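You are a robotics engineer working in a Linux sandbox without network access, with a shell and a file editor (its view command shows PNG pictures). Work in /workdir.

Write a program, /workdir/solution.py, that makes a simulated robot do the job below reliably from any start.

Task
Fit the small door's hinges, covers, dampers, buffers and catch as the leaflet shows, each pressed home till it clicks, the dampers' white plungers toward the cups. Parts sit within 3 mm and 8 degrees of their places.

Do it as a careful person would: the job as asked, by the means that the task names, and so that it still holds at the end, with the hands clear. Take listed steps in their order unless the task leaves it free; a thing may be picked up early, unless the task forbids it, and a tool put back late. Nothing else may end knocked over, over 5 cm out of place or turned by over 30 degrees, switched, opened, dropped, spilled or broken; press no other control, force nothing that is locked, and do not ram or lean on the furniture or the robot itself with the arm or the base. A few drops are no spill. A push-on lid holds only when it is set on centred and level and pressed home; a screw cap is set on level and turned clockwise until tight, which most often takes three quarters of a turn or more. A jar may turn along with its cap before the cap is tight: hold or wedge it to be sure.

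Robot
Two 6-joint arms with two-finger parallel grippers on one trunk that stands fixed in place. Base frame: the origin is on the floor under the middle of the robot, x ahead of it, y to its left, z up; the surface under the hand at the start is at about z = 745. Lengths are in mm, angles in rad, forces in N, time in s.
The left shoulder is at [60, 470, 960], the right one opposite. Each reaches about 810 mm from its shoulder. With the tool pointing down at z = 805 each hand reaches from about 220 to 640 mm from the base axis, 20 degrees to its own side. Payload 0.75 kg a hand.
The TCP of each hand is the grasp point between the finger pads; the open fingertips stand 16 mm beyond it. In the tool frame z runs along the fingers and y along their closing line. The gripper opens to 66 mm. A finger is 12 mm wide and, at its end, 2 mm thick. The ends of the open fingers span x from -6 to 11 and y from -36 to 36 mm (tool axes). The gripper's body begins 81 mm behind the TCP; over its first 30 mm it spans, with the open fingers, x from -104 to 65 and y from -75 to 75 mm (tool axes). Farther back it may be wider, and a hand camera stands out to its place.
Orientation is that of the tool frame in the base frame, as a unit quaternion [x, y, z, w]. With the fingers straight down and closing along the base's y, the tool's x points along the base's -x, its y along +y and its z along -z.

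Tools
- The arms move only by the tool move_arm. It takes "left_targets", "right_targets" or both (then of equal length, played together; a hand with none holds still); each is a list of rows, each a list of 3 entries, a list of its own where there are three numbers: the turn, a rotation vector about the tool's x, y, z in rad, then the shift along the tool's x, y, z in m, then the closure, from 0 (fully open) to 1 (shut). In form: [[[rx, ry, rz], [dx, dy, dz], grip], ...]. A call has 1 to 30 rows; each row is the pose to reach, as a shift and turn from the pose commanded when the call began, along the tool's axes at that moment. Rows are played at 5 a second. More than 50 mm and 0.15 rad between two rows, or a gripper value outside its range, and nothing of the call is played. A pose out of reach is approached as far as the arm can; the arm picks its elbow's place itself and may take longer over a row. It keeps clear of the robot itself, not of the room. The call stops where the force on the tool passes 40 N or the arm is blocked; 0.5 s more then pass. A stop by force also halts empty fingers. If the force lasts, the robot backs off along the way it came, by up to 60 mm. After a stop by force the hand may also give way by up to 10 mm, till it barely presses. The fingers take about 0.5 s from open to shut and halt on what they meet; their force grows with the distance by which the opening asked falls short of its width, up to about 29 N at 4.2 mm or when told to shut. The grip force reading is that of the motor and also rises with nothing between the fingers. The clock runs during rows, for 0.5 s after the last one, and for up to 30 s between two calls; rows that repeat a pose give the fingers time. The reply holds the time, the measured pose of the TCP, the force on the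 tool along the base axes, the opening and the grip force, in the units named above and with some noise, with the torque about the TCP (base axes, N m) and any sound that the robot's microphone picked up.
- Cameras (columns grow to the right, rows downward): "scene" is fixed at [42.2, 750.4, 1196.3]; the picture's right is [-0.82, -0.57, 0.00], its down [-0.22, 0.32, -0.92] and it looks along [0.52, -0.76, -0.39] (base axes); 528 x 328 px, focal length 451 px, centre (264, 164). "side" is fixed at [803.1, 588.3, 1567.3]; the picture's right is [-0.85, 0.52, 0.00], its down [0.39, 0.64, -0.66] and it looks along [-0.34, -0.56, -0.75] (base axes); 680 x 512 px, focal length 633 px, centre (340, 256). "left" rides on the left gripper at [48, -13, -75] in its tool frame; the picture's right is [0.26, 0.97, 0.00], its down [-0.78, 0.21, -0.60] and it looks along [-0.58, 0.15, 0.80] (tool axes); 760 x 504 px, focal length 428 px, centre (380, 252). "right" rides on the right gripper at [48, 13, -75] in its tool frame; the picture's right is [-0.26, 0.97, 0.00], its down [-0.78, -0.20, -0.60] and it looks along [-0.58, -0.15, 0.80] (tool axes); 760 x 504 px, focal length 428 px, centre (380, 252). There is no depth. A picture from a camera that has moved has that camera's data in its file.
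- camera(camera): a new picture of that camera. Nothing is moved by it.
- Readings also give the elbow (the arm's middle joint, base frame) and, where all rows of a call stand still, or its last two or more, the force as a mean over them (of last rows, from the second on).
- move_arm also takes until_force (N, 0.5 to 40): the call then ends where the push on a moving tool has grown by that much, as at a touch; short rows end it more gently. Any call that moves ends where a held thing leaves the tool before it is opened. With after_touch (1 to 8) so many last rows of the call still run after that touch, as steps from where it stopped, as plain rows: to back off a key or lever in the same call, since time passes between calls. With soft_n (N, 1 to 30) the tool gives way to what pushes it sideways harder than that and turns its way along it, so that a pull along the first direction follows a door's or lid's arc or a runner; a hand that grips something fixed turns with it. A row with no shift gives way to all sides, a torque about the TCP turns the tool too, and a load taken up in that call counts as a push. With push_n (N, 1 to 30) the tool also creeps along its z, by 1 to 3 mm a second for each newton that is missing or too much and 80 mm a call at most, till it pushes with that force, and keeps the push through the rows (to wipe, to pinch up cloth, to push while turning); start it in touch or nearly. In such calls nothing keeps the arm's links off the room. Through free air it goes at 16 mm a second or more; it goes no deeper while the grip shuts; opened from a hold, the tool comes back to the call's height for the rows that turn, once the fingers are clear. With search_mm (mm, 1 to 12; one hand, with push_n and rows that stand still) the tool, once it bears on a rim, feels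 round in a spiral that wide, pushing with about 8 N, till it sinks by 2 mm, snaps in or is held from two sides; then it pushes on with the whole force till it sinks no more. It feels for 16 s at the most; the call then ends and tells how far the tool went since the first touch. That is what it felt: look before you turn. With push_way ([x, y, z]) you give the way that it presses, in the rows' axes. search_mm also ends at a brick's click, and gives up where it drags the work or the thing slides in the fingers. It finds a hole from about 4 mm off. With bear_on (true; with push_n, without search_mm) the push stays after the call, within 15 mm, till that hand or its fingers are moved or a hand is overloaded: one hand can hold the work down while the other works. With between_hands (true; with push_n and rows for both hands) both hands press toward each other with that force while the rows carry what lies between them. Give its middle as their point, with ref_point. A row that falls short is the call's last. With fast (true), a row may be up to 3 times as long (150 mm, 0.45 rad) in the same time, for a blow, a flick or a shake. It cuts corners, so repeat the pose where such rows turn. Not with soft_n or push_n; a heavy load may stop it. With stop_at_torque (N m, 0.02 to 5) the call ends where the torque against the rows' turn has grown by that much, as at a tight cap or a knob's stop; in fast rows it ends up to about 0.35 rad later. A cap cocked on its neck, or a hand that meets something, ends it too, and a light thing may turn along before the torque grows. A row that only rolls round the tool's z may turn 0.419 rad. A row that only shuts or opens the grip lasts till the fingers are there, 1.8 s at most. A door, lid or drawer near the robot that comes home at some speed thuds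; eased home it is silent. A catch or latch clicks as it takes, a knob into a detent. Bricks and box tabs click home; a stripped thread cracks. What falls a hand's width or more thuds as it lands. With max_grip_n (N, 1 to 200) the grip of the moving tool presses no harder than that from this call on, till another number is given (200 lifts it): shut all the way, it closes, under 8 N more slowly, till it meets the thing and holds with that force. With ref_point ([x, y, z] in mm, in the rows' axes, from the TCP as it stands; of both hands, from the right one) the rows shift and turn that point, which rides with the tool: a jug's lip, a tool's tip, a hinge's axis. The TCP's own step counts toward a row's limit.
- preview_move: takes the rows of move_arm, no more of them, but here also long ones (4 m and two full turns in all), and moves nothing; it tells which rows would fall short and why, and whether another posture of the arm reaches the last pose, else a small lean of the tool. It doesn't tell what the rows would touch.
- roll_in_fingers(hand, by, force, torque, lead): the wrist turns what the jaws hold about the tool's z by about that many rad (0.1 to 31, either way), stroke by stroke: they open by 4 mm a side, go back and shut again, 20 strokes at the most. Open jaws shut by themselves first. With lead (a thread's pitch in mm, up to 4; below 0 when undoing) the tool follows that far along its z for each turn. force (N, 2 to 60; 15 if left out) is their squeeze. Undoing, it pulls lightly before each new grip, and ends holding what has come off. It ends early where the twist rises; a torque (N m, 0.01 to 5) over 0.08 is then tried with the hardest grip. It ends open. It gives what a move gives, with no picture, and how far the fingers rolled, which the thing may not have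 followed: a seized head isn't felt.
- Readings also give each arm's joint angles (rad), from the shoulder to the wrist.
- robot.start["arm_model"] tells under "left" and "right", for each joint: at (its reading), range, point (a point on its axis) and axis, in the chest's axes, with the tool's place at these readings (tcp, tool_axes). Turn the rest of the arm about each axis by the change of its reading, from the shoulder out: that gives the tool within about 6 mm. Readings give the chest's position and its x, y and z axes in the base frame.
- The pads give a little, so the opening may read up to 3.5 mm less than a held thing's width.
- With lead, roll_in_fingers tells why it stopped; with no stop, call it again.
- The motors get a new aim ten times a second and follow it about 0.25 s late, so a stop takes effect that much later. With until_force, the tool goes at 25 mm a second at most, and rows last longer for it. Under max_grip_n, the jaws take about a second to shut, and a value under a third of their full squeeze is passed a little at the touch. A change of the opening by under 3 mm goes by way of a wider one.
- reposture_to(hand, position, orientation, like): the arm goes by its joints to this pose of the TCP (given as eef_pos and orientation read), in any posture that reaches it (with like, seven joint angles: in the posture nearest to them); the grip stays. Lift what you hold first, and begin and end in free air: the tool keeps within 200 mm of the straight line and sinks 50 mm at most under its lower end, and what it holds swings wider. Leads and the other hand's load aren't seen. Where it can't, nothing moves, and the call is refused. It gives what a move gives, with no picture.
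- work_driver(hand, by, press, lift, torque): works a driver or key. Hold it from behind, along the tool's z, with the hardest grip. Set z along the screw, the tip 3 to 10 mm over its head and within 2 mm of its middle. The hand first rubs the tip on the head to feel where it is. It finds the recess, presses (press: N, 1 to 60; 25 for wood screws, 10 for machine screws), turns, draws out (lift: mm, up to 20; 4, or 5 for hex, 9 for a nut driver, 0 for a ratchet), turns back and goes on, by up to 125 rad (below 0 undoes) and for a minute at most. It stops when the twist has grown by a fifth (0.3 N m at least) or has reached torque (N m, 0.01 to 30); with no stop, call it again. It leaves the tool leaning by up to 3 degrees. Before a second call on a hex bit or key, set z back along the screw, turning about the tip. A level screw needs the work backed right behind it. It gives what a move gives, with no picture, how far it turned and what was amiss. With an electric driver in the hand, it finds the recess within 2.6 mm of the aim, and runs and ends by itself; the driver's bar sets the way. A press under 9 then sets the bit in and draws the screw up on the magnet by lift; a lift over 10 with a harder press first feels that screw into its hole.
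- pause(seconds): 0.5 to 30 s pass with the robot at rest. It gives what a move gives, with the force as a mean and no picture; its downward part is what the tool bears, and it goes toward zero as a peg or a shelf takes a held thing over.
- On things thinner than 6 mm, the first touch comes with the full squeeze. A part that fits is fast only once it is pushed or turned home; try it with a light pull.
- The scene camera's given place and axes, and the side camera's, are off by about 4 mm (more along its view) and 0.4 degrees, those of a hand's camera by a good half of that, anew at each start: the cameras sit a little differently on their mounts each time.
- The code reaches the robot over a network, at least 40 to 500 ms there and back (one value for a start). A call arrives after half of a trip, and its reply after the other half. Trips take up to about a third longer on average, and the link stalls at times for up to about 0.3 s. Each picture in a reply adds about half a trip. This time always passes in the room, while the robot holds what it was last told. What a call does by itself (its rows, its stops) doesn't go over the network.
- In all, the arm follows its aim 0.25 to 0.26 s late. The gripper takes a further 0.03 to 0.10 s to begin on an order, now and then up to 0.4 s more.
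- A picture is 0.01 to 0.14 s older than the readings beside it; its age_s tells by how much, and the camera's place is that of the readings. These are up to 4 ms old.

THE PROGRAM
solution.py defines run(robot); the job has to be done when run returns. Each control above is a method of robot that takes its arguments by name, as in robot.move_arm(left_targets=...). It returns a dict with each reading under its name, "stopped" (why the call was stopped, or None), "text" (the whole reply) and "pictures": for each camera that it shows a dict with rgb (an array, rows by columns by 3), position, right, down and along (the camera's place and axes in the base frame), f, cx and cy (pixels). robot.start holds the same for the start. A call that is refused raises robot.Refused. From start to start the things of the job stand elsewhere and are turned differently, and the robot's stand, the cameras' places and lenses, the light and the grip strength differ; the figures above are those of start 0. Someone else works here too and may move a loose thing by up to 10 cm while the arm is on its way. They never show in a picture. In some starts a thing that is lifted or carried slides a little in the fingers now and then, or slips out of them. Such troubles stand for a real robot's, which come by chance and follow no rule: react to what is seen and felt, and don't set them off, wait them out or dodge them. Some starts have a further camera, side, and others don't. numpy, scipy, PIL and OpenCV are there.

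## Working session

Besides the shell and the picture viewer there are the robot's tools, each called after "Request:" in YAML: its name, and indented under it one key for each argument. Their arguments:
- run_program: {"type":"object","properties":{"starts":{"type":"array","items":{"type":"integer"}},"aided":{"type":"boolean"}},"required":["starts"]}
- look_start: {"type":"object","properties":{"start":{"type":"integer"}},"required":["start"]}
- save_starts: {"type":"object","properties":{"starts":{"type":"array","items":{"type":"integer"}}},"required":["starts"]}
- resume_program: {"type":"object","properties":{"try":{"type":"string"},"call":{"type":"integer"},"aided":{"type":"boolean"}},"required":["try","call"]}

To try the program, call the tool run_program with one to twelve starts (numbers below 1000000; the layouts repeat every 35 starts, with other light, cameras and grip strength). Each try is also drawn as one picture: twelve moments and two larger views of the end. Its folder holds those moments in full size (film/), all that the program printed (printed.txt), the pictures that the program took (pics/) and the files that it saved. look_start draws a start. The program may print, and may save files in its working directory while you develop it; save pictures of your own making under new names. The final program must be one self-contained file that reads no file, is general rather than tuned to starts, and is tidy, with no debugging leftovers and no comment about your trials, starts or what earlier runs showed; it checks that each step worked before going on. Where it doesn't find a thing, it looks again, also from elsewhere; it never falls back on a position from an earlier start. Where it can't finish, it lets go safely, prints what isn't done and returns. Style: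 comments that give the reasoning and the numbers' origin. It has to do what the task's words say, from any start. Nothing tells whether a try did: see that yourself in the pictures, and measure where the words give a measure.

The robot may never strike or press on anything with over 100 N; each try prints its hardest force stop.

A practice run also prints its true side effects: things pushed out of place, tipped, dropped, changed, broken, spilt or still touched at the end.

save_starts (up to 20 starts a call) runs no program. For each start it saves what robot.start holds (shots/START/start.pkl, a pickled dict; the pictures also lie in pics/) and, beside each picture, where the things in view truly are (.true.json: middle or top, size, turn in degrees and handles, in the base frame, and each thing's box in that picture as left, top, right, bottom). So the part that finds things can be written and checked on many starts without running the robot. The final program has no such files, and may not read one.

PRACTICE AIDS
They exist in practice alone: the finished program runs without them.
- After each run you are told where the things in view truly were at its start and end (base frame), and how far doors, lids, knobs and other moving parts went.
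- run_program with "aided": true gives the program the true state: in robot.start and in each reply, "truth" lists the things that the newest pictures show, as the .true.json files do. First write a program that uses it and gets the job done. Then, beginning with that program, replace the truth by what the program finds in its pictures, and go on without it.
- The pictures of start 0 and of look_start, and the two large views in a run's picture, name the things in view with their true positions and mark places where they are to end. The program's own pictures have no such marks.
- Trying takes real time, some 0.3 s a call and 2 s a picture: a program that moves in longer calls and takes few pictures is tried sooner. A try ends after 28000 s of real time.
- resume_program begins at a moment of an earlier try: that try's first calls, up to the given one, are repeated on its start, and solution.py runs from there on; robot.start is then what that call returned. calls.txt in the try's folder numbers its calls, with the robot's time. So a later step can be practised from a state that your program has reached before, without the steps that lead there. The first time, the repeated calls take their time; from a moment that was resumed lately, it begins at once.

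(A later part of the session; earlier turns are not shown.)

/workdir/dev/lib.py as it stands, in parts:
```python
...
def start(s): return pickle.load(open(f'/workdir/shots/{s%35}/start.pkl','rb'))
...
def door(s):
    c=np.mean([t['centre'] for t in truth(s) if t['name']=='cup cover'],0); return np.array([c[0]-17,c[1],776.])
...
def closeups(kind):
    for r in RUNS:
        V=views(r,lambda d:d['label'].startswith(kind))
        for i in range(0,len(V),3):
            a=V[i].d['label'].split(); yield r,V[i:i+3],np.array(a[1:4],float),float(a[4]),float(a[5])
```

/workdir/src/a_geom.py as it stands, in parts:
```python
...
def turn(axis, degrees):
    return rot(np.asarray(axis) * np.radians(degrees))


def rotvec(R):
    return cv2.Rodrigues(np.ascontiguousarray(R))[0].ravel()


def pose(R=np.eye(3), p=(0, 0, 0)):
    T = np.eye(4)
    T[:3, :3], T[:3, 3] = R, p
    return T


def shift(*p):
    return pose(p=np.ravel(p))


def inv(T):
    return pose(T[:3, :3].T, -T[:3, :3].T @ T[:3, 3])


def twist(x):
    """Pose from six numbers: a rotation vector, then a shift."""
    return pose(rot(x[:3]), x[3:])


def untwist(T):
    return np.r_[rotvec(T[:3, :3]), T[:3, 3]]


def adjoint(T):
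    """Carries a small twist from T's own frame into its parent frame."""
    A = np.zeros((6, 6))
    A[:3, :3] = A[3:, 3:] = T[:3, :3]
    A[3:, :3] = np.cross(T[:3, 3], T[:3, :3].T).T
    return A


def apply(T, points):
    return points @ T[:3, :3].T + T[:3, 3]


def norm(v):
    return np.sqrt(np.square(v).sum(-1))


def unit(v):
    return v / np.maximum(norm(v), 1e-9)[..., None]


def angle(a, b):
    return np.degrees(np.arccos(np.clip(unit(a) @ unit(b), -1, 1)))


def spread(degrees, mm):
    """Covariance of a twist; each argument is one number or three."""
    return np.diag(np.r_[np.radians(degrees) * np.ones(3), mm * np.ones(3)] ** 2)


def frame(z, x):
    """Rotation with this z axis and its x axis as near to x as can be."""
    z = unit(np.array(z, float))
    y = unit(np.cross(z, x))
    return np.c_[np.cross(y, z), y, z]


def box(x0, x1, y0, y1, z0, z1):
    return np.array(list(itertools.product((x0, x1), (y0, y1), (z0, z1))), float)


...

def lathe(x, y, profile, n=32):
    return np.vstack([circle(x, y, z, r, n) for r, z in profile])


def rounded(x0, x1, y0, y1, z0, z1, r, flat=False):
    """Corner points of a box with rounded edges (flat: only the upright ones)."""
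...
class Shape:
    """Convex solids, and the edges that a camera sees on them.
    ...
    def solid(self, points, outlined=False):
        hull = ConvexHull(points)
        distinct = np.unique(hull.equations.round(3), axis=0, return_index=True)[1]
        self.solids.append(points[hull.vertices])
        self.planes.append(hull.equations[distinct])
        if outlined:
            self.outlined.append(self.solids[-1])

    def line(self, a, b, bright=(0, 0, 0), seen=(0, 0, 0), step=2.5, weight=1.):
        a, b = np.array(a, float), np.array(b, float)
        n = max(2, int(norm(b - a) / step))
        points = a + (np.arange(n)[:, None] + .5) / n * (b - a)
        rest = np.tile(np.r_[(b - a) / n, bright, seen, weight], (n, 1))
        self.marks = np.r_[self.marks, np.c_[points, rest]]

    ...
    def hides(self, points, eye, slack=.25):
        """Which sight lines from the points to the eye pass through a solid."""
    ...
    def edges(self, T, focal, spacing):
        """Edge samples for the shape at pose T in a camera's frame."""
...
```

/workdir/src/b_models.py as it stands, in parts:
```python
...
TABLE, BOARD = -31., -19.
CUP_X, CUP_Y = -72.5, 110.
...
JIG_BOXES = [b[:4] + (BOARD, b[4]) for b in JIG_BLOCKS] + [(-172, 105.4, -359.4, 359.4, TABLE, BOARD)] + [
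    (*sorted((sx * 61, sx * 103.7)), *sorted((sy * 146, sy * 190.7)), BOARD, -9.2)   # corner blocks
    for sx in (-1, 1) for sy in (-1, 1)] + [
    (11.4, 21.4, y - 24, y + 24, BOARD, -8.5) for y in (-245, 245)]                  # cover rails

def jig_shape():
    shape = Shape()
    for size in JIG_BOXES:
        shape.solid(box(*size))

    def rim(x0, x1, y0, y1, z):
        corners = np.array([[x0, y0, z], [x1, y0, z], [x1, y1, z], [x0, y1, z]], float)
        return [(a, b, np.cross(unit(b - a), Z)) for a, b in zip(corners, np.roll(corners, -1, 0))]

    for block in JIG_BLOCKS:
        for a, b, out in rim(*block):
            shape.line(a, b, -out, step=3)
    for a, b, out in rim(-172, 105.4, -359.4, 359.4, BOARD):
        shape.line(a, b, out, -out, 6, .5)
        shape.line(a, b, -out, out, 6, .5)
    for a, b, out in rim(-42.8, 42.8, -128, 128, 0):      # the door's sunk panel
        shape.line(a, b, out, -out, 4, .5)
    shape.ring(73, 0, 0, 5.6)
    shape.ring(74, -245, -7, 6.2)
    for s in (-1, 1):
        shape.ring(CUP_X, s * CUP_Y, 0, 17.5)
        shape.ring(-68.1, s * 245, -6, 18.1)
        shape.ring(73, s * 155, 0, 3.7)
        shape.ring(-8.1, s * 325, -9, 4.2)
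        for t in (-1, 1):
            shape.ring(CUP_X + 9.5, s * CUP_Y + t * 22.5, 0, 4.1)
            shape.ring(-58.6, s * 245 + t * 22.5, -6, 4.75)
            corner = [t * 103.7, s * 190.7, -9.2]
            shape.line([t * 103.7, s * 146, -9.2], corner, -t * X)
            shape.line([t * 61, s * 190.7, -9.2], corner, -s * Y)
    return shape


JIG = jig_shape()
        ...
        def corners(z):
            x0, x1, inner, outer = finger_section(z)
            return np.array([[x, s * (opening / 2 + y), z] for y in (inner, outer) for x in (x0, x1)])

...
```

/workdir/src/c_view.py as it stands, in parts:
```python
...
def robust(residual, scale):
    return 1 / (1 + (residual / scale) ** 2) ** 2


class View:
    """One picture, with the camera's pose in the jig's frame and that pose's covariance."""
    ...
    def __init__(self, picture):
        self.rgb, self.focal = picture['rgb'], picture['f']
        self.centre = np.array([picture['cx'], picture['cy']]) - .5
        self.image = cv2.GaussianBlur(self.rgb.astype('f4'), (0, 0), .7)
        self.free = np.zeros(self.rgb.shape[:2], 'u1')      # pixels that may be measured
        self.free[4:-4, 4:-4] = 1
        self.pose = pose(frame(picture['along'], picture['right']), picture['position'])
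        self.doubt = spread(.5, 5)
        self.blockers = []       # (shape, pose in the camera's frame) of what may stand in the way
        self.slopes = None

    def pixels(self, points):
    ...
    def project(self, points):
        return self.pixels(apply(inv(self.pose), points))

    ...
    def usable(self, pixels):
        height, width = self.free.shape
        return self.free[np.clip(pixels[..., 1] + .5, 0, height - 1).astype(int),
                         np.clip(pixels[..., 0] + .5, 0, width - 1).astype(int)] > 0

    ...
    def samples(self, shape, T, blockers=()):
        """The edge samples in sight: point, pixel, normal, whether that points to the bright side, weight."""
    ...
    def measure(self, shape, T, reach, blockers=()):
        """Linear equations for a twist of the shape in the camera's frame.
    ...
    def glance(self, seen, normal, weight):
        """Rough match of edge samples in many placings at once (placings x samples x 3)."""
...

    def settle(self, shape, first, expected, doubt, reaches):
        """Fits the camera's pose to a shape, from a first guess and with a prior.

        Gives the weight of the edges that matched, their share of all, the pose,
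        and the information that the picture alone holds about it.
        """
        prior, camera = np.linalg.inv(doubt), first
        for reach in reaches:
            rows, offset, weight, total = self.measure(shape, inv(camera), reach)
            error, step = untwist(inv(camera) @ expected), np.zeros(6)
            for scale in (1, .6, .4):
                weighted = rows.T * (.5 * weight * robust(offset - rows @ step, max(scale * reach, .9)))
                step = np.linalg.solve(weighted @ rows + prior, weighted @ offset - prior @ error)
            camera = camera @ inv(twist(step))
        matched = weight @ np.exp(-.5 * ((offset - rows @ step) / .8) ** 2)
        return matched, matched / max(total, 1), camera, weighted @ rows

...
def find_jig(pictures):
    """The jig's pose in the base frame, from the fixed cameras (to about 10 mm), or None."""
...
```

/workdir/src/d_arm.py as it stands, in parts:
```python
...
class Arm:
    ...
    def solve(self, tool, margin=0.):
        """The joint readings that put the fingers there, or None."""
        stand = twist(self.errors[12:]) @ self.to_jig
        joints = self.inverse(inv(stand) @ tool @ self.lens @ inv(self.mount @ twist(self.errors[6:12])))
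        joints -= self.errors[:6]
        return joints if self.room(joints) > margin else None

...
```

View /workdir/v/a.png

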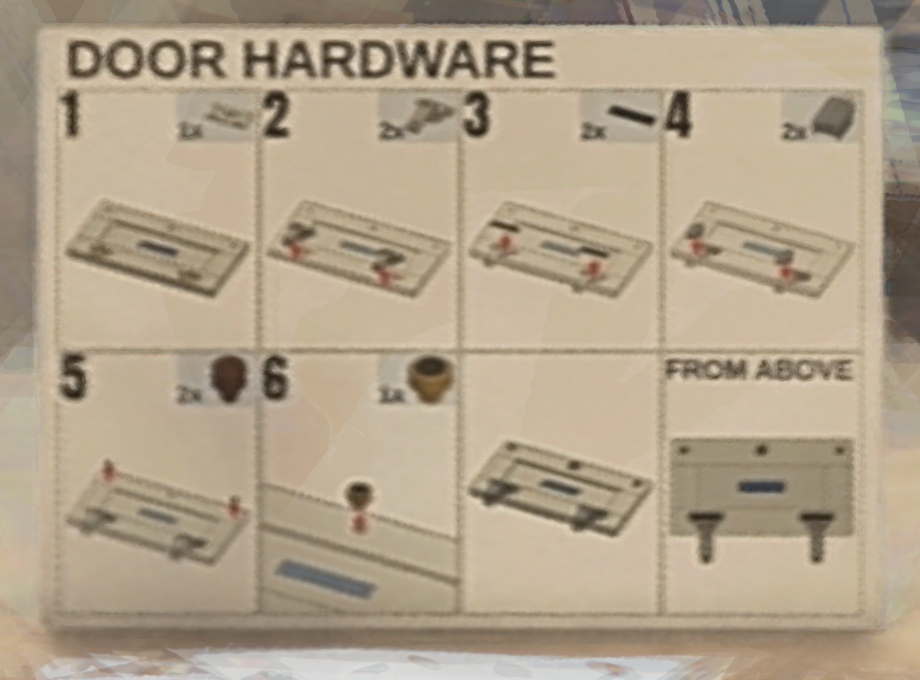

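```bash
cd /workdir/src
cat >> b_models.py <<'E'


def leaflet_shape():
    """The card's outline and printed grid; its frame lies in its face, at the middle of its foot."""
    shape = Shape()
    for s in (-1, 1):
        for y, low, high in ((210, 5, 307), (201, 14, 275), (100.5, 14, 275), (0, 14, 275)):
            for t in (-1, 1):
                shape.line([0, t * y, low], [0, t * y, high], s * Y, step=10)
        for half, z in ((210, 5), (201, 14), (201, 144.5), (201, 275), (210, 307)):
            shape.line([0, -half, z], [0, half, z], s * Z, step=10)
    return shape


class Kind:
    """A kind of part. Its frame has z up and z = 0 where it bears on its seat."""

    def __init__(self, name, solids, rings, boxes, rests, axial=False):
        self.name, self.boxes, self.axial = name, np.array(boxes, float), axial
        self.shape = Shape()
        for points in solids:
            self.shape.solid(points, outlined=True)
        for ring in rings:
            self.shape.ring(*ring)
        self.corners = np.vstack(self.shape.solids)
        self.middle = (self.corners.min(0) + self.corners.max(0)) / 2
        self.radius = norm(self.corners - self.middle).max()
        # The directions that may point up: those of its usual rests, and all others 15 degrees apart.
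        self.rests = unit(np.array(rests, float))
        ups = [turn(Y, tilt)[2] for tilt in range(15, 180, 15)] if axial else sphere(180)
        self.turns = np.array([turn(Z, yaw) @ frame(up, [1, .01, .02]).T
                               for up in np.r_[self.rests, ups] for yaw in range(0, 360, 15)])
        self.templates = None

    def outlines(self, directions):
        """For each direction of view: 64 edge points about the middle, and their tangents."""
        ways = sphere(240)
        if self.templates is None:
            self.templates = []
            for way in ways:
                T = inv(pose(frame(-way, [1, .01, .02]), self.middle + 250 * way))
                rows = self.shape.edges(T, 250, self.radius / 25)
                rows = rows[~self.shape.hides(rows[:, :3], inv(T)[:3, 3])]
                length = np.cumsum(norm(np.cross(rows[:, 3:6], way)))
                self.templates.append(rows[np.searchsorted(length, (np.arange(64) + .5) / 64 * length[-1]), :6])
            self.templates = np.array(self.templates) - np.r_[self.middle, 0, 0, 0]
        rows = self.templates[(directions @ ways.T).argmax(1)]
        return rows[..., :3], rows[..., 3:]


# The hinge's origin is the middle of its cup; its arm runs toward -x.
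HINGE = Kind(
    'hinge',
    [lathe(0, 0, [(16.5, -11.5), (17.3, -10), (17.3, 0)]), rounded(1.1, 17.55, -31, 31, 0, 1.5, 4.6, flat=True),
     rounded(-77.8, -6.85, -8.85, 8.85, 12, 25.8, 1.5), rounded(-10, -3, -6, 6, -5, 21, 2.5)] +
    [lathe(9.5, y, [(2.9, -10.4), (3.9, -8.4), (3.9, 0)], 16) for y in (-22.5, 22.5)],
    [(9.5, -22.5, 1.5, 3.25), (9.5, 22.5, 1.5, 3.25), (-70.5, 0, 25.8, 4.15, 0), (-20.5, 0, 25.8, 4.15, 0)],
    [(-17.3, 17.3, -10, 10, -11.5, 0), (-11, 11, -17.3, 17.3, -11.5, 0), (1.1, 17.55, -31, 31, 0, 1.5),
     (5.6, 13.4, -26.4, 26.4, -10.4, 0), (-77.8, -6.85, -8.85, 8.85, 12, 26.5), (-10, -1, -6, 6, 0, 21)],
    [(0, 0, 1), (.36, 0, .93), (.52, 0, .86)])
COVER = Kind(
    'cover',
    [rounded(-9.1, 9.1, -34, 34, 0, 3.8, 1.5)] + [box(-6, 6, s * 31.7, s * 34, -3.2, .5) for s in (-1, 1)],
    [], [(-9.1, 9.1, -34, 34, 0, 3.8)], [Z, -Z])
# The damper's plunger points along +x; two skirts clasp the hinge's arm.
DAMPER = Kind(
    'damper',
    [rounded(-20, 20, -12.2, 12.2, 0, 13.2, 3),
     lathe(0, 7.75, [(3.7, 19), (3.7, 31), (2.9, 32)], 16)[:, [2, 0, 1]]] +
    [np.array([[x, s * y, z] for x in (-13.8, 13.8)
               for y, z in ((12.2, 2), (12.2, -7.8), (10.6, -7.8), (9.5, -5.3), (9.5, 2))]) for s in (-1, 1)],
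    [], [(-20, 20, -12.2, 12.2, 0, 13.2), (20, 32, -3.7, 3.7, 4, 11.5), (-13.8, 13.8, -12.2, 12.2, -7.8, 0)],
    [Z, -Z, Y, -Y, X])
BUFFER = Kind(
    'buffer',
    [lathe(0, 0, [(6.73, 0), (6.73, 8.05), (5.2, 9.6)]), lathe(0, 0, [(2.95, -7.9), (3.65, -6.4), (3.65, 0)], 20)],
    [], [(-6.73, 6.73, -6.73, 6.73, 0, 9.6), (-3.65, 3.65, -3.65, 3.65, -7.9, 0)], [Z, -Z], axial=True)
CATCH = Kind(
    'catch',
    [lathe(0, 0, [(10.42, 0), (10.42, 7.6), (9.8, 8.2)]), lathe(0, 0, [(4.5, -9.9), (5.6, -8.4), (5.6, 0)], 20)],
    [(0, 0, 8.4, 7.8)], [(-10.42, 10.42, -10.42, 10.42, 0, 8.4), (-5.6, 5.6, -5.6, 5.6, -9.9, 0)], [Z, -Z], axial=True)


def box_distance(points, boxes):
    """Signed distance from each point to the nearest of these boxes."""
    low, high = boxes[:, 0::2], boxes[:, 1::2]
    over = np.maximum(low - points[:, None], points[:, None] - high)
    return (norm(np.maximum(over, 0)) + np.minimum(over.max(2), 0)).min(1, initial=1e3)


def jig_distance(points):
    """Signed distance from each point to the jig and the table; only the four wide holes count."""
    boxes = np.array(JIG_BOXES)
    near = ((boxes[:, 0::2] < points.max(0) + 15) & (boxes[:, 1::2] > points.min(0) - 15)).all(1)
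    distance = np.minimum(box_distance(points, boxes[near]), points[:, 2] - TABLE)
    for x, y, r, floor in ((CUP_X, CUP_Y, 17.5, -12.5), (-68.1, 245, 18.1, BOARD)):
        inside = r - np.hypot(points[:, 0] - x, np.abs(points[:, 1]) - y)
        distance = np.maximum(distance, np.minimum(inside, points[:, 2] - floor))
    return distance
E
python3 - <<'E'
s=open('a_geom.py').read()
s=s.replace('''def lathe(''','''def sphere(n):
    """n evenly spread directions."""
    z, a = np.linspace(1, -1, 2 * n + 1)[1::2], np.arange(n) * np.pi * (3 - 5 ** .5)
    return np.c_[np.sqrt(1 - z * z) * np.cos(a), np.sqrt(1 - z * z) * np.sin(a), z]


def lathe(''')
open('a_geom.py','w').write(s)
s=open('c_view.py').read()
s=s.replace("        self.slopes = None\n","        self.slopes = self.scenery = None\n")
s=s.replace('''    def settle(self''','''    def backdrop(self):
        """At half size: the point of the bare jig or table behind each pixel, and where they show edges themselves."""
        if self.scenery is None:
            rows, columns = np.mgrid[.5:self.free.shape[0]:2, .5:self.free.shape[1]:2]
            rays = np.dstack([columns - self.centre[0], rows - self.centre[1], np.full(rows.shape, self.focal)])
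            rays, eye = rays @ self.pose[:3, :3].T + 1e-6, self.pose[:3, 3]
            depth = (TABLE - eye[2]) / np.minimum(rays[..., 2], -1)
            rates, face = (1 / rays).astype('f4').transpose(2, 0, 1).copy(), np.zeros(rows.shape, 'u1')
            for i, size in enumerate(JIG_BOXES):
                ends = [[rate * np.float32(end - at) for end in size[2 * k:2 * k + 2]]
                        for k, (rate, at) in enumerate(zip(rates, eye))]
                entries = np.array([np.minimum(*pair) for pair in ends])
                entry = entries.max(0)
                hit = (entry > 0) & (entry < depth) & (entry < np.min([np.maximum(*pair) for pair in ends], 0))
                depth[hit], face[hit] = entry[hit], 3 * i + 1 + entries[:, hit].argmax(0)
            ground = eye + depth[..., None] * rays
            x, y = ground[..., 0], np.abs(ground[..., 1])
            face[(np.abs(x) < 42.8) & (y < 128) & (ground[..., 2] > -1)] = 255
            lines = cv2.morphologyEx(face, cv2.MORPH_GRADIENT, np.ones((3, 3))) > 0
            for hx, hy, top, r in JIG_HOLES:
                out = np.hypot(x - hx, y - hy) - r
                lines |= (np.abs(ground[..., 2] - top) < .5) & (out < 2 * depth) & (out > -5)
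            lines |= (np.abs(x - 70) < 13) & (np.abs(ground[..., 1] - 280) < 72)      # lettering on the board
            self.scenery = ground, lines
        return self.scenery

    def crop(self, image, point, size, mm):
        """A square of a picture-sized (or half-sized) image round a point, at this many mm per pixel."""
        seen = apply(inv(self.pose), point)
        part = image.shape[1] / self.free.shape[1]
        scale = mm * self.focal / seen[2] * part
        corner = (self.pixels(seen) + .5) * part - .5 - scale * (size - 1) / 2
        if scale > 1.3:
            image = cv2.GaussianBlur(image, (0, 0), .4 * scale)
        return cv2.warpAffine(image, np.c_[np.eye(2) * scale, corner], (size, size),
                              flags=cv2.INTER_LINEAR | cv2.WARP_INVERSE_MAP), scale

    def settle(self''')
s+='''

def find_leaflet(pictures, jig):
    """The pose of the leaflet's face in the jig's frame, or None. It leans back by 30 degrees behind the board."""
    card, best = leaflet_shape(), (0, None)
    views = [View(pictures[name]) for name in ('scene', 'side') if name in pictures]
    for view in views:
        view.pose = view.settle(JIG, inv(jig) @ view.pose, inv(jig) @ view.pose, spread(1, 12), (6, 4, 3, 2, 2))[2]
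    grid = np.array(list(itertools.product(range(-40, 61, 3), range(-150, 151, 3), [0])))
    for yaw in range(-10, 11, 2):
        face, score = pose(turn(Z, yaw) @ turn(Y, 30), [145, 0, TABLE]), np.zeros(len(grid))
        for view in views:
            seen, _, normal, _, weight = view.samples(card, inv(view.pose) @ face)
            if (inv(face) @ view.pose)[0, 3] < -300:
                score += view.glance(seen[::3] + (grid @ view.pose[:3, :3])[:, None], normal[::3], weight[::3])
        if score.max() > max(best[0], 2):
            best = score.max(), shift(grid[score.argmax()]) @ face
    return best[1]
'''
open('c_view.py','w').write(s)
s=open('b_models.py').read()
a=s.index("    shape.ring(73, 0, 0, 5.6)"); b=s.index("            corner = [t * 103.7")
s=s[:a]+'''    for x, y, z, r in JIG_HOLES:
        for side in {y, -y} if x != 74 else {-y}:
            shape.ring(x, side, z, r)
    for s in (-1, 1):
        for t in (-1, 1):
'''+s[b:]
s=s.replace('''

def jig_shape''','''# x, distance from the middle line, top and radius; the catch's block (x = 74) is on the right side only.
JIG_HOLES = [(CUP_X, CUP_Y, 0, 17.5), (-63, 87.5, 0, 4.1), (-63, 132.5, 0, 4.1), (73, 155, 0, 3.7), (73, 0, 0, 5.6),
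             (-68.1, 245, -6, 18.1), (-58.6, 222.5, -6, 4.75), (-58.6, 267.5, -6, 4.75), (-8.1, 325, -9, 4.2),
             (74, 245, -7, 6.2)]


def jig_shape''',1)
open('b_models.py','w').write(s)
E
cat > e_parts.py <<'E'


# ----------------------------------------------------------- finding parts

class Fit:
    """A part's pose fitted to the edges in several views at once."""

    def __init__(self, kind, first, views, reaches, prior=None):
        """reaches are in mm; prior is a pose and the covariance of a twist in that pose's frame."""
        expected, doubt = prior or (first, None)
        about = adjoint(shift(-kind.middle))
        if doubt is None:
            information = about.T @ np.linalg.inv(spread([20, 20, 1 if kind.axial else 20], kind.radius / 2)) @ about
        else:
            information = np.linalg.inv(doubt)
        self.kind, self.pose = kind, first
        slack = [np.zeros(6) for _ in views]      # each camera may give a little, as far as it is in doubt
        for reach in reaches:
            normal = information.copy()
            side = information @ untwist(inv(self.pose) @ expected) * (doubt is not None)
            self.matched, self.total, kept = np.zeros(len(views)), np.zeros(len(views)), []
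            for i, view in enumerate(views):
                T = twist(slack[i]) @ inv(view.pose) @ self.pose
                pixels = np.clip(reach * view.focal / max(apply(T, kind.middle)[2], 50), 2, 16)
                rows, offset, weight, self.total[i] = view.measure(
                    kind.shape, T, pixels, view.blockers if reach < 1.5 else ())
                self.matched[i] = weight @ np.exp(-.5 * offset ** 2)
                weighted = rows.T * (.7 * weight * robust(offset, max(.6 * pixels, 1.2)))
                stiff, A = np.linalg.inv(view.doubt), adjoint(T)
                own = weighted @ rows
                give = np.linalg.inv(own + stiff)
                pull = weighted @ offset - stiff @ slack[i]
                normal += A.T @ (own - own @ give @ own) @ A
                side = side + A.T @ (weighted @ offset - own @ give @ pull)
                kept.append((give, pull, own @ A))
            step = np.linalg.solve(normal, side)
            slack = [s + give @ (pull - coupling @ step) for s, (give, pull, coupling) in zip(slack, kept)]
            self.pose = self.pose @ twist(step)
        self.doubt = np.linalg.inv(normal)
        self.share = self.matched.sum() / max(self.total.sum(), 1)
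        self.merit = self.matched.sum() - .3 * self.total.sum()

    @property
    def middle(self):
        return apply(self.pose, self.kind.middle)


def edge_channels(view, point, cells, mm):
    """Eight maps round a point, one per direction of edge, in cells of mm; the jig's own edges count little."""
    image, scale = view.crop(view.image, point, 4 * cells, mm / 4)
    gx, gy = (cv2.Scharr(image, -1, *d) / 32 / min(scale, 1) for d in ((1, 0), (0, 1)))
    gx, gy = (2 * g - g.mean(2, keepdims=True) for g in (gx, gy))      # a change of hue counts double
    xx, yy, xy = (gx * gx).mean(2), (gy * gy).mean(2), (gx * gy).mean(2)
    strength, way = np.hypot(xx - yy, 2 * xy), np.arctan2(2 * xy, xx - yy) / 2
    free = view.crop(cv2.erode(view.free, np.ones((5, 5))), point, 4 * cells, mm / 4)[0]
    lines = view.crop(view.backdrop()[1].astype('f4'), point, 4 * cells, mm / 4)[0]
    strength = strength / (strength + 12) * free * (1 - .75 * lines)
    maps = [(strength * np.cos(way - k * np.pi / 8) ** 12).reshape(cells, 4, cells, 4).max((1, 3)) for k in range(8)]
    maps = np.array([cv2.GaussianBlur(m.astype('f4'), (0, 0), .7) for m in maps])
    return maps - .6 * maps.mean(0)


def search(kind, views, point, span, tries=10):
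    """The best pose of a part of this kind whose middle is within span mm of the point, or None.

    Outlines of the part in every attitude are slid over each view; the places
    on which the views agree are fitted properly and compared.
    """
    views = [v for v in views if v.usable(v.project(point))]
    if len(views) < 2:
        return None
    mm = kind.radius / 14
    reach = int(span / mm) + 2
    cells, wide = 2 * (reach + 19) + 1, 2 * reach + 1
    steps = np.arange(2 - reach, reach - 1) * mm
    offsets = np.array(list(itertools.product(steps, steps, steps)))
    offsets = offsets[(norm(offsets) <= span + mm) & (np.abs(point[2] + offsets[:, 2] - 2) < 32)]
    scores, places = [], []
    for view in views:
        seen, R = apply(inv(view.pose), point), view.pose[:3, :3].T

        def cell(offset):
            return (view.pixels(seen + offset) - view.pixels(seen)) * seen[2] / view.focal / mm

        points, tangents = kind.outlines(unit(view.pose[:3, 3] - point) @ kind.turns)
        turned = (R @ kind.turns).transpose(0, 2, 1)
        at = cell(points @ turned)
        along = cell((points + .1 * tangents) @ turned) - at
        way = np.round(np.arctan2(along[..., 0], -along[..., 1]) * 8 / np.pi).astype(int) % 8
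        at = np.clip(np.round(at), -19, 19).astype(int) + 19
        windows = np.lib.stride_tricks.sliding_window_view(edge_channels(view, point, cells, mm), (wide, wide), (1, 2))
        windows = np.ascontiguousarray(windows * 400).astype('i2')
        scores.append(sum(windows[way[:, k], at[:, k, 1], at[:, k, 0]] for k in range(64)).reshape(len(at), -1))
        place = np.clip(np.round(cell(offsets @ R.T)), -reach, reach).astype(int) + reach
        places.append(place[:, 1] * wide + place[:, 0])
    likely = np.argsort(-sum(s.max(1).astype(int) for s in scores))[:500]
    joint = sum(s[likely][:, place].astype('f4') for s, place in zip(scores, places))
    guesses = []
    for i in np.argsort(-joint.max(1)):
        R, middle = kind.turns[likely[i]], point + offsets[joint[i].argmax()]
        guess = pose(R, middle - R @ kind.middle)
        if -3 * mm < jig_distance(apply(guess, kind.corners)).min() < 3 * mm + 6 and \
                not any(alike(kind, guess, other, 2.5 * mm, 22) for other in guesses):
            guesses.append(guess)
        if len(guesses) == tries:
            break
    fits = sorted((Fit(kind, g, views, mm * np.array([2, 2, 1.3, .8, .5, .3])) for g in guesses), key=lambda f: -f.merit)
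    fits = [Fit(kind, f.pose, views, (1.4, 1.4, 1, .8, .5)) for f in fits[:3]]
    return max(fits, key=lambda f: f.merit, default=None)


def apart(kind, a, b):
    """How far apart two poses of a part are, in mm and degrees, its symmetry allowed for."""
    if kind.axial:
        degrees = angle(a[:3, 2], b[:3, 2])
    else:
        degrees = min(np.degrees(norm(rotvec(a[:3, :3].T @ b[:3, :3] @ turn(Z, yaw))))
                      for yaw in ((0, 180) if kind is COVER else (0,)))
    return norm(apply(a, kind.middle) - apply(b, kind.middle)), degrees


def alike(kind, a, b, mm, degrees):
    return all(np.less(apart(kind, a, b), (mm, degrees)))
E
cd ../dev; cat > t.py <<'E'
from lib import *
LF={1:(802,-81,-91),3:(794,-8,-91),4:(795,-37,-87),6:(791,-88,-93),9:(790,-108,-86),17:(786,-65,-86),20:(844,77,-87),25:(800,37,-89),28:(786,-6,-92),5:(783,-112,-88)}
for s in range(35):
    P={'scene':start(s)['pictures']['scene']}; J=find_jig(P); L=find_leaflet(P,J)
    if L is None: print(s,None); continue
    yaw=np.degrees(np.arctan2(-L[0,1],L[1,1])); m=L[:3,3]+turn(Z,yaw)@[100,0,0]+door(s)
    print(s,L[:2,3],round(yaw),(np.r_[m[:2],yaw-90]-LF[s]).round() if s in LF else '',end=' | ')
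E
python3 t.py
cat > ts.py <<'E'
from lib import *
KINDS=dict(hinge=HINGE,damper=DAMPER,buffer=BUFFER,catch=CATCH); rng=np.random.default_rng(0)
for name in sys.argv[1:]:
    K=KINDS[name]; ims=[]; out=[]
    for r,V,p,tilt,yaw in closeups(name):
        span=.5*K.radius+3; t=time.time(); f=search(K,V,p+rng.normal(size=3)*span*.25,span)
        if f is None: print(r,'none'); continue
        e=f.middle-p; dt=angle(f.pose[:3,2],Z)-tilt; out.append((r,p,f.pose,f.share))
        print(r[1],name,'e',e.round(1),'tilt',tilt,round(dt,1),'share',round(f.share,2),f.matched.round(),'gap',round(jig_distance(apply(f.pose,K.corners)).min(),1),'t',round(time.time()-t,1),'BAD'*bool(norm(e)>2.5 or abs(dt)>5))
        ims+=[crop(v,f.middle,K.radius*1.15,200,[(K.shape,inv(v.pose)@f.pose)]) for v in V]
    pickle.dump((out,ims),open(f'../v/fit_{name}.pkl','wb'))
E
OMP_NUM_THREADS=1 python3 ts.py hinge
```

```text
0 [132.  30.] 4  | 1 [135. -48.] 0 [-14.  13.   1.] | 2 [129.  12.] 2  | 3 [135.   3.] -2 [ -6. -12.  -1.] | 4 [135.  33.] 4 [-7.  7.  1.] | 5 [126.   0.] 2 [-4. -5.  0.] | 6 [135.  -6.] -4 [-3.  5. -1.] | 7 [138.  33.] 4  | 8 [126.  -3.] 0  | 9 [132. -90.] 2 [-5.  1. -2.] | 10 [132. -48.] 0  | 11 [135.  42.] -4  | 12 [126. -15.] -2  | 13 [129.   0.] -4  | 14 [141.   0.] 2  | 15 [129.  -3.] -2  | 16 [126.  36.] -2  | 17 [132. -54.] 4 [-1. -2.  0.] | 18 [132. -48.] -2  | 19 [123. -15.] -2  | 20 [132. -18.] 2 [ -9. -12.  -1.] | 21 [126. -87.] -4  | 22 [147.  69.] 2  | 23 [123.  93.] 2  | 24 [138.   9.] -4  | 25 [135.  45.] 0 [-12. -12.  -1.] | 26 [123.   6.] 2  | 27 [129.   9.] 0  | 28 [132. -30.] -2 [-1.  3.  0.] | 29 [141. -72.] 2  | 30 [123.  12.] 2  | 31 [129. -12.] 0  | 32 [138. -24.] 2  | 33 [147.  24.] -2  | 34 [138.  72.] -2  | 1 hinge e [ 0.1 -1.2 -2.7] tilt 21.0 0.7 share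 0.63 [160. 188. 156.] gap -1.4 t 1.2 BAD
1 hinge e [-0.1 -0.9 -0.8] tilt 31.0 1.1 share 0.63 [173. 167. 173.] gap 0.2 t 0.9 
2 hinge e [11.6 -1.4 24.7] tilt 27.0 41.1 share 0.2 [16. 47. 58.] gap -9.5 t 0.9 BAD
2 hinge e [ 0.4 -0.5 -1.3] tilt 21.0 0.6 share 0.71 [196. 206. 169.] gap -0.2 t 0.9 
3 hinge e [ 0.3 -0.4 -1.2] tilt 31.0 0.9 share 0.67 [177. 176. 185.] gap 0.2 t 0.9 
3 hinge e [-0.4  0.4 -0.6] tilt 21.0 0.1 share 0.72 [195. 204. 199.] gap -0.1 t 0.9 
4 hinge e [ 0.9  0.4 -1.6] tilt 31.0 0.7 share 0.76 [170. 219. 196.] gap -0.4 t 0.9 
4 hinge e [ 0.2  0.  -1. ] tilt 10.0 0.7 share 0.72 [198. 171. 203.] gap 0.2 t 0.9 
6 hinge e [-0.1 -0.8 -0.3] tilt 21.0 -0.2 share 0.67 [150. 214. 176.] gap 0.1 t 0.9 
6 hinge e [-0.9 -0.9 -2.7] tilt 31.0 2.1 share 0.49 [128. 126. 128.] gap -2.1 t 0.8 BAD
9 hinge e [ 0.9 -0.3 -1.5] tilt 26.0 0.5 share 0.71 [200. 181. 172.] gap 0.4 t 0.8 
9 hinge e [-0.1 -0.4 -1.4] tilt 3.0 0.1 share 0.78 [209. 216. 200.] gap 0.3 t 0.8 
11 hinge e [-0.1 -0.2 -1.3] tilt 1.0 -0.5 share 0.75 [190. 206. 192.] gap 0.1 t 0.9 
11 hinge e [ 1.3  0.7 -2.9] tilt 21.0 0.2 share 0.69 [175. 177. 178.] gap -1.4 t 0.9 BAD
17 hinge e [ 0.7 -0.7 -1.8] tilt 31.0 1.0 share 0.63 [175. 165. 152.] gap -0.8 t 0.9 
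17 hinge e [ 0.1  0.2 -1. ] tilt 10.0 0.7 share 0.71 [205. 175. 189.] gap 0.2 t 0.9 
20 hinge e [ 0.7 -0.2 -1.2] tilt 31.0 0.7 share 0.71 [183. 193. 191.] gap 0.1 t 0.9 
20 hinge e [-0.4 -0.1 -0.9] tilt 34.0 1.9 share 0.55 [117. 141. 146.] gap 0.1 t 0.9 
23 hinge e [-0.4  0.6 -0.9] tilt 21.0 0.3 share 0.71 [190. 187. 209.] gap -0.0 t 0.9 
23 hinge e [ 0.4 -0.3 -0.8] tilt 31.0 0.8 share 0.71 [184. 191. 202.] gap 0.5 t 0.9 
25 hinge e [ 0.3 -0.  -0.7] tilt 21.0 0.3 share 0.69 [187. 189. 194.] gap -0.1 t 0.9 
25 hinge e [ 0.2 -0.6 -0.4] tilt 21.0 0.7 share 0.72 [189. 201. 194.] gap -0.1 t 0.8 
28 hinge e [ 0.2  0.1 -0.6] tilt 21.0 0.4 share 0.73 [195. 193. 190.] gap -0.2 t 0.8 
28 hinge e [  4.7 -24.9  -3.1] tilt 21.0 98.7 share 0.37 [ 56.  53. 114.] gap -10.4 t 0.8 BAD
5 hinge e [-0.4  0.1 -0.5] tilt 21.0 0.1 share 0.6 [163. 167. 173.] gap 0.0 t 0.9 
5 hinge e [ 0.6 -0.4  0.1] tilt 53.0 -0.0 share 0.67 [170. 177. 185.] gap 0.2 t 0.8 
```

```bash
cd /workdir/dev; export OMP_NUM_THREADS=1; python3 ts.py damper > ../v/o1.txt & python3 ts.py buffer catch > ../v/o2.txt; wait; cat ../v/o1.txt ../v/o2.txt | sed 's/share //; s/tilt //; s/  */ /g'
```

```text
1 damper e [ 0.2 -0.1 0.4] 53.0 0.1 0.83 [73. 83. 82.] gap 0.3 t 0.9 
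1 damper e [-0.4 0.3 0.4] 8.0 0.4 0.71 [79. 71. 66.] gap 0.1 t 0.7 
2 damper e [0.3 0.2 0.8] 0.0 0.8 0.79 [82. 79. 92.] gap 0.1 t 0.7 
2 damper e [-0.2 -0.1 0.3] 0.0 1.1 0.78 [84. 84. 80.] gap -0.5 t 0.7 
3 damper e [0.1 0.5 0.9] 0.0 0.2 0.79 [76. 82. 78.] gap -4.8 t 0.7 
3 damper e [0.5 0.7 0.6] 0.0 0.4 0.79 [82. 83. 91.] gap 0.0 t 0.7 
4 damper e [-0.3 -0.3 0.7] 0.0 0.2 0.8 [82. 84. 84.] gap 0.2 t 0.7 
4 damper e [-0.1 -0.4 1.3] 0.0 15.0 0.63 [67. 66. 67.] gap -2.1 t 0.7 BAD
6 damper e [-0.5 0.1 0.6] 90.0 0.5 0.8 [87. 72. 81.] gap 0.3 t 0.7 
6 damper e [-0.4 0.2 0.9] 8.0 0.1 0.76 [90. 73. 78.] gap 0.4 t 0.6 
9 damper e [-0.2 0.3 1. ] 0.0 0.5 0.76 [86. 78. 78.] gap 0.4 t 0.6 
9 damper e [-0.4 -0.1 0.8] 0.0 0.3 0.79 [85. 87. 79.] gap 0.2 t 0.6 
11 damper e [ 0.5 -0. 0.3] 0.0 2.2 0.74 [84. 78. 76.] gap -1.1 t 0.6 
11 damper e [-0. 0.4 0.9] 31.0 0.1 0.85 [89. 82. 88.] gap 0.5 t 0.6 
17 damper e [-0.4 -0. 0.8] 7.0 0.5 0.78 [84. 77. 81.] gap 0.3 t 0.6 
17 damper e [-0.3 0.1 -0. ] 180.0 -0.5 0.8 [102. 101. 99.] gap -0.7 t 0.6 
20 damper e [-0.4 0.3 0.7] 90.0 0.7 0.8 [101. 98. 80.] gap 0.2 t 0.6 
20 damper e [0.4 0.6 0.9] 0.0 0.4 0.78 [78. 84. 85.] gap 0.2 t 0.6 
23 damper e [-0.4 -0.4 0.1] 25.0 1.0 0.79 [84. 81. 82.] gap 0.3 t 0.6 
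23 damper e [-0.3 0.6 0.7] 0.0 0.8 0.79 [75. 87. 77.] gap 0.0 t 0.6 
25 damper e [-0.1 -0.6 0.6] 0.0 0.3 0.77 [83. 72. 82.] gap 0.1 t 0.6 
25 damper e [-0.1 -0.1 0.2] 0.0 0.1 0.79 [82. 81. 84.] gap -0.3 t 0.6 
28 damper e [-0.1 -0.3 0.7] 31.0 0.6 0.82 [77. 78. 81.] gap 0.3 t 0.6 
28 damper e [-0.1 0.1 0.6] 0.0 0.4 0.77 [79. 81. 76.] gap -0.1 t 0.7 
5 damper e [-0.4 0.4 0.5] 180.0 -0.2 0.7 [99. 88. 79.] gap -0.1 t 0.7 
5 damper e [0.2 0. 0.8] 0.0 0.2 0.75 [71. 67. 78.] gap 0.2 t 0.7 
1 buffer e [-0.2 -0.1 0.1] 0.0 1.6 0.86 [26. 24. 23.] gap 0.2 t 0.7 
1 buffer e [ 0.1 0. -0.1] 0.0 1.2 0.88 [28. 32. 30.] gap 0.0 t 0.5 
2 buffer e [-0.5 0.3 -0.2] 90.0 -0.4 0.8 [27. 34. 35.] gap 0.1 t 0.5 
2 buffer e [-0.3 0.1 0.1] 0.0 1.5 0.97 [28. 29. 28.] gap 0.3 t 0.5 
3 buffer e [-0.2 0.1 0.4] 180.0 -0.4 0.88 [37. 38. 35.] gap 0.6 t 0.5 
3 buffer e [-0.1 0. 0.1] 0.0 0.9 0.9 [25. 26. 28.] gap 0.3 t 0.5 
4 buffer e [-0.3 -0.1 0.1] 0.0 0.7 0.96 [27. 29. 27.] gap 0.3 t 0.5 
4 buffer e [-0.1 -0. 0.1] 0.0 1.0 0.94 [28. 28. 27.] gap 0.3 t 0.5 
6 buffer e [-0.2 0.1 -0. ] 0.0 0.9 0.86 [23. 26. 25.] gap 0.2 t 0.5 
6 buffer e [-0.3 0. 0.2] 0.0 1.9 0.88 [26. 27. 25.] gap 0.3 t 0.5 
9 buffer e [ 0. -0. -0.1] 0.0 0.9 0.96 [29. 28. 27.] gap 0.1 t 0.4 
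9 buffer e [-0.3 0.1 0.1] 0.0 1.2 0.97 [30. 29. 27.] gap 0.3 t 0.4 
11 buffer e [-0.2 -0.1 -0.1] 0.0 1.2 0.86 [28. 30. 27.] gap 0.1 t 0.4 
11 buffer e [-0.1 0. 0. ] 0.0 1.0 0.92 [28. 27. 27.] gap 0.2 t 0.4 
17 buffer e [-0.3 -0. 0. ] 0.0 1.5 0.86 [24. 25. 26.] gap 0.2 t 0.4 
17 buffer e [-0.1 0.2 0.2] 0.0 1.3 0.85 [26. 25. 22.] gap 0.3 t 0.4 
20 buffer e [-0.3 -0.1 -0. ] 0.0 0.7 0.91 [23. 29. 27.] gap 0.2 t 0.4 
20 buffer e [-0.3 0.2 0.3] 0.0 1.7 0.89 [28. 26. 24.] gap 0.5 t 0.4 
23 buffer e [-0.2 0. 0.1] 0.0 1.1 0.88 [24. 27. 25.] gap 0.3 t 0.4 
23 buffer e [-0.2 0.2 -0.4] 0.0 1.0 0.97 [29. 29. 27.] gap -0.2 t 0.4 
25 buffer e [-0.2 -0.1 -0.1] 0.0 0.8 0.95 [28. 27. 27.] gap 0.1 t 0.4 
25 buffer e [ 0.3 -0.3 -0.4] 90.0 -1.5 0.89 [32. 30. 30.] gap -0.2 t 0.4 
28 buffer e [-0. 0.2 0.2] 0.0 1.4 0.9 [28. 26. 28.] gap 0.4 t 0.4 
28 buffer e [-0.1 0. -0.1] 0.0 0.8 0.81 [25. 23. 22.] gap 0.1 t 0.4 
5 buffer e [-0. 0.1 0.4] 0.0 0.8 0.86 [29. 28. 28.] gap 0.6 t 0.4 
5 buffer e [ 0.4 -0.3 -0.2] 90.0 -1.2 0.83 [30. 29. 29.] gap 0.1 t 0.4 
1 catch e [-0.2 0.9 -0.3] 61.0 0.6 0.78 [50. 52. 54.] gap -0.0 t 0.5 
2 catch e [-0.3 0. 0. ] 0.0 2.5 0.89 [55. 56. 55.] gap -0.2 t 0.4 
3 catch e [-0.5 0.3 0.4] 0.0 3.9 0.85 [53. 54. 53.] gap 0.0 t 0.4 
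4 catch e [0.2 0.4 1.3] 180.0 -0.5 0.91 [51. 50. 52.] gap 1.2 t 0.4 
6 catch e [-0.4 0.1 0.3] 0.0 3.3 0.82 [52. 53. 50.] gap -0.0 t 0.4 
9 catch e [-0.9 -0.4 1.9] 180.0 -0.5 0.91 [52. 52. 53.] gap 1.7 t 0.4 
11 catch e [-0.7 -0.1 -0.3] 5.0 1.7 0.8 [56. 52. 45.] gap -0.1 t 0.4 
17 catch e [ 0.7 0.4 -0.4] 61.0 0.8 0.78 [50. 56. 53.] gap -0.2 t 0.4 
20 catch e [-0.6 0.4 -0.4] 0.0 3.6 0.82 [52. 54. 46.] gap -0.8 t 0.4 
23 catch e [-0.5 0.3 0.2] 0.0 4.1 0.82 [50. 51. 51.] gap -0.2 t 0.4 
25 catch e [-0.5 0.1 0.3] 0.0 3.8 0.79 [47. 49. 51.] gap -0.1 t 0.4 
28 catch e [ 0.1 -0.9 -0.1] 61.0 -0.5 0.72 [49. 42. 53.] gap 0.2 t 0.4 
5 catch e [-0.4 0.1 0.3] 0.0 3.4 0.81 [53. 50. 50.] gap 0.0 t 0.4 
```

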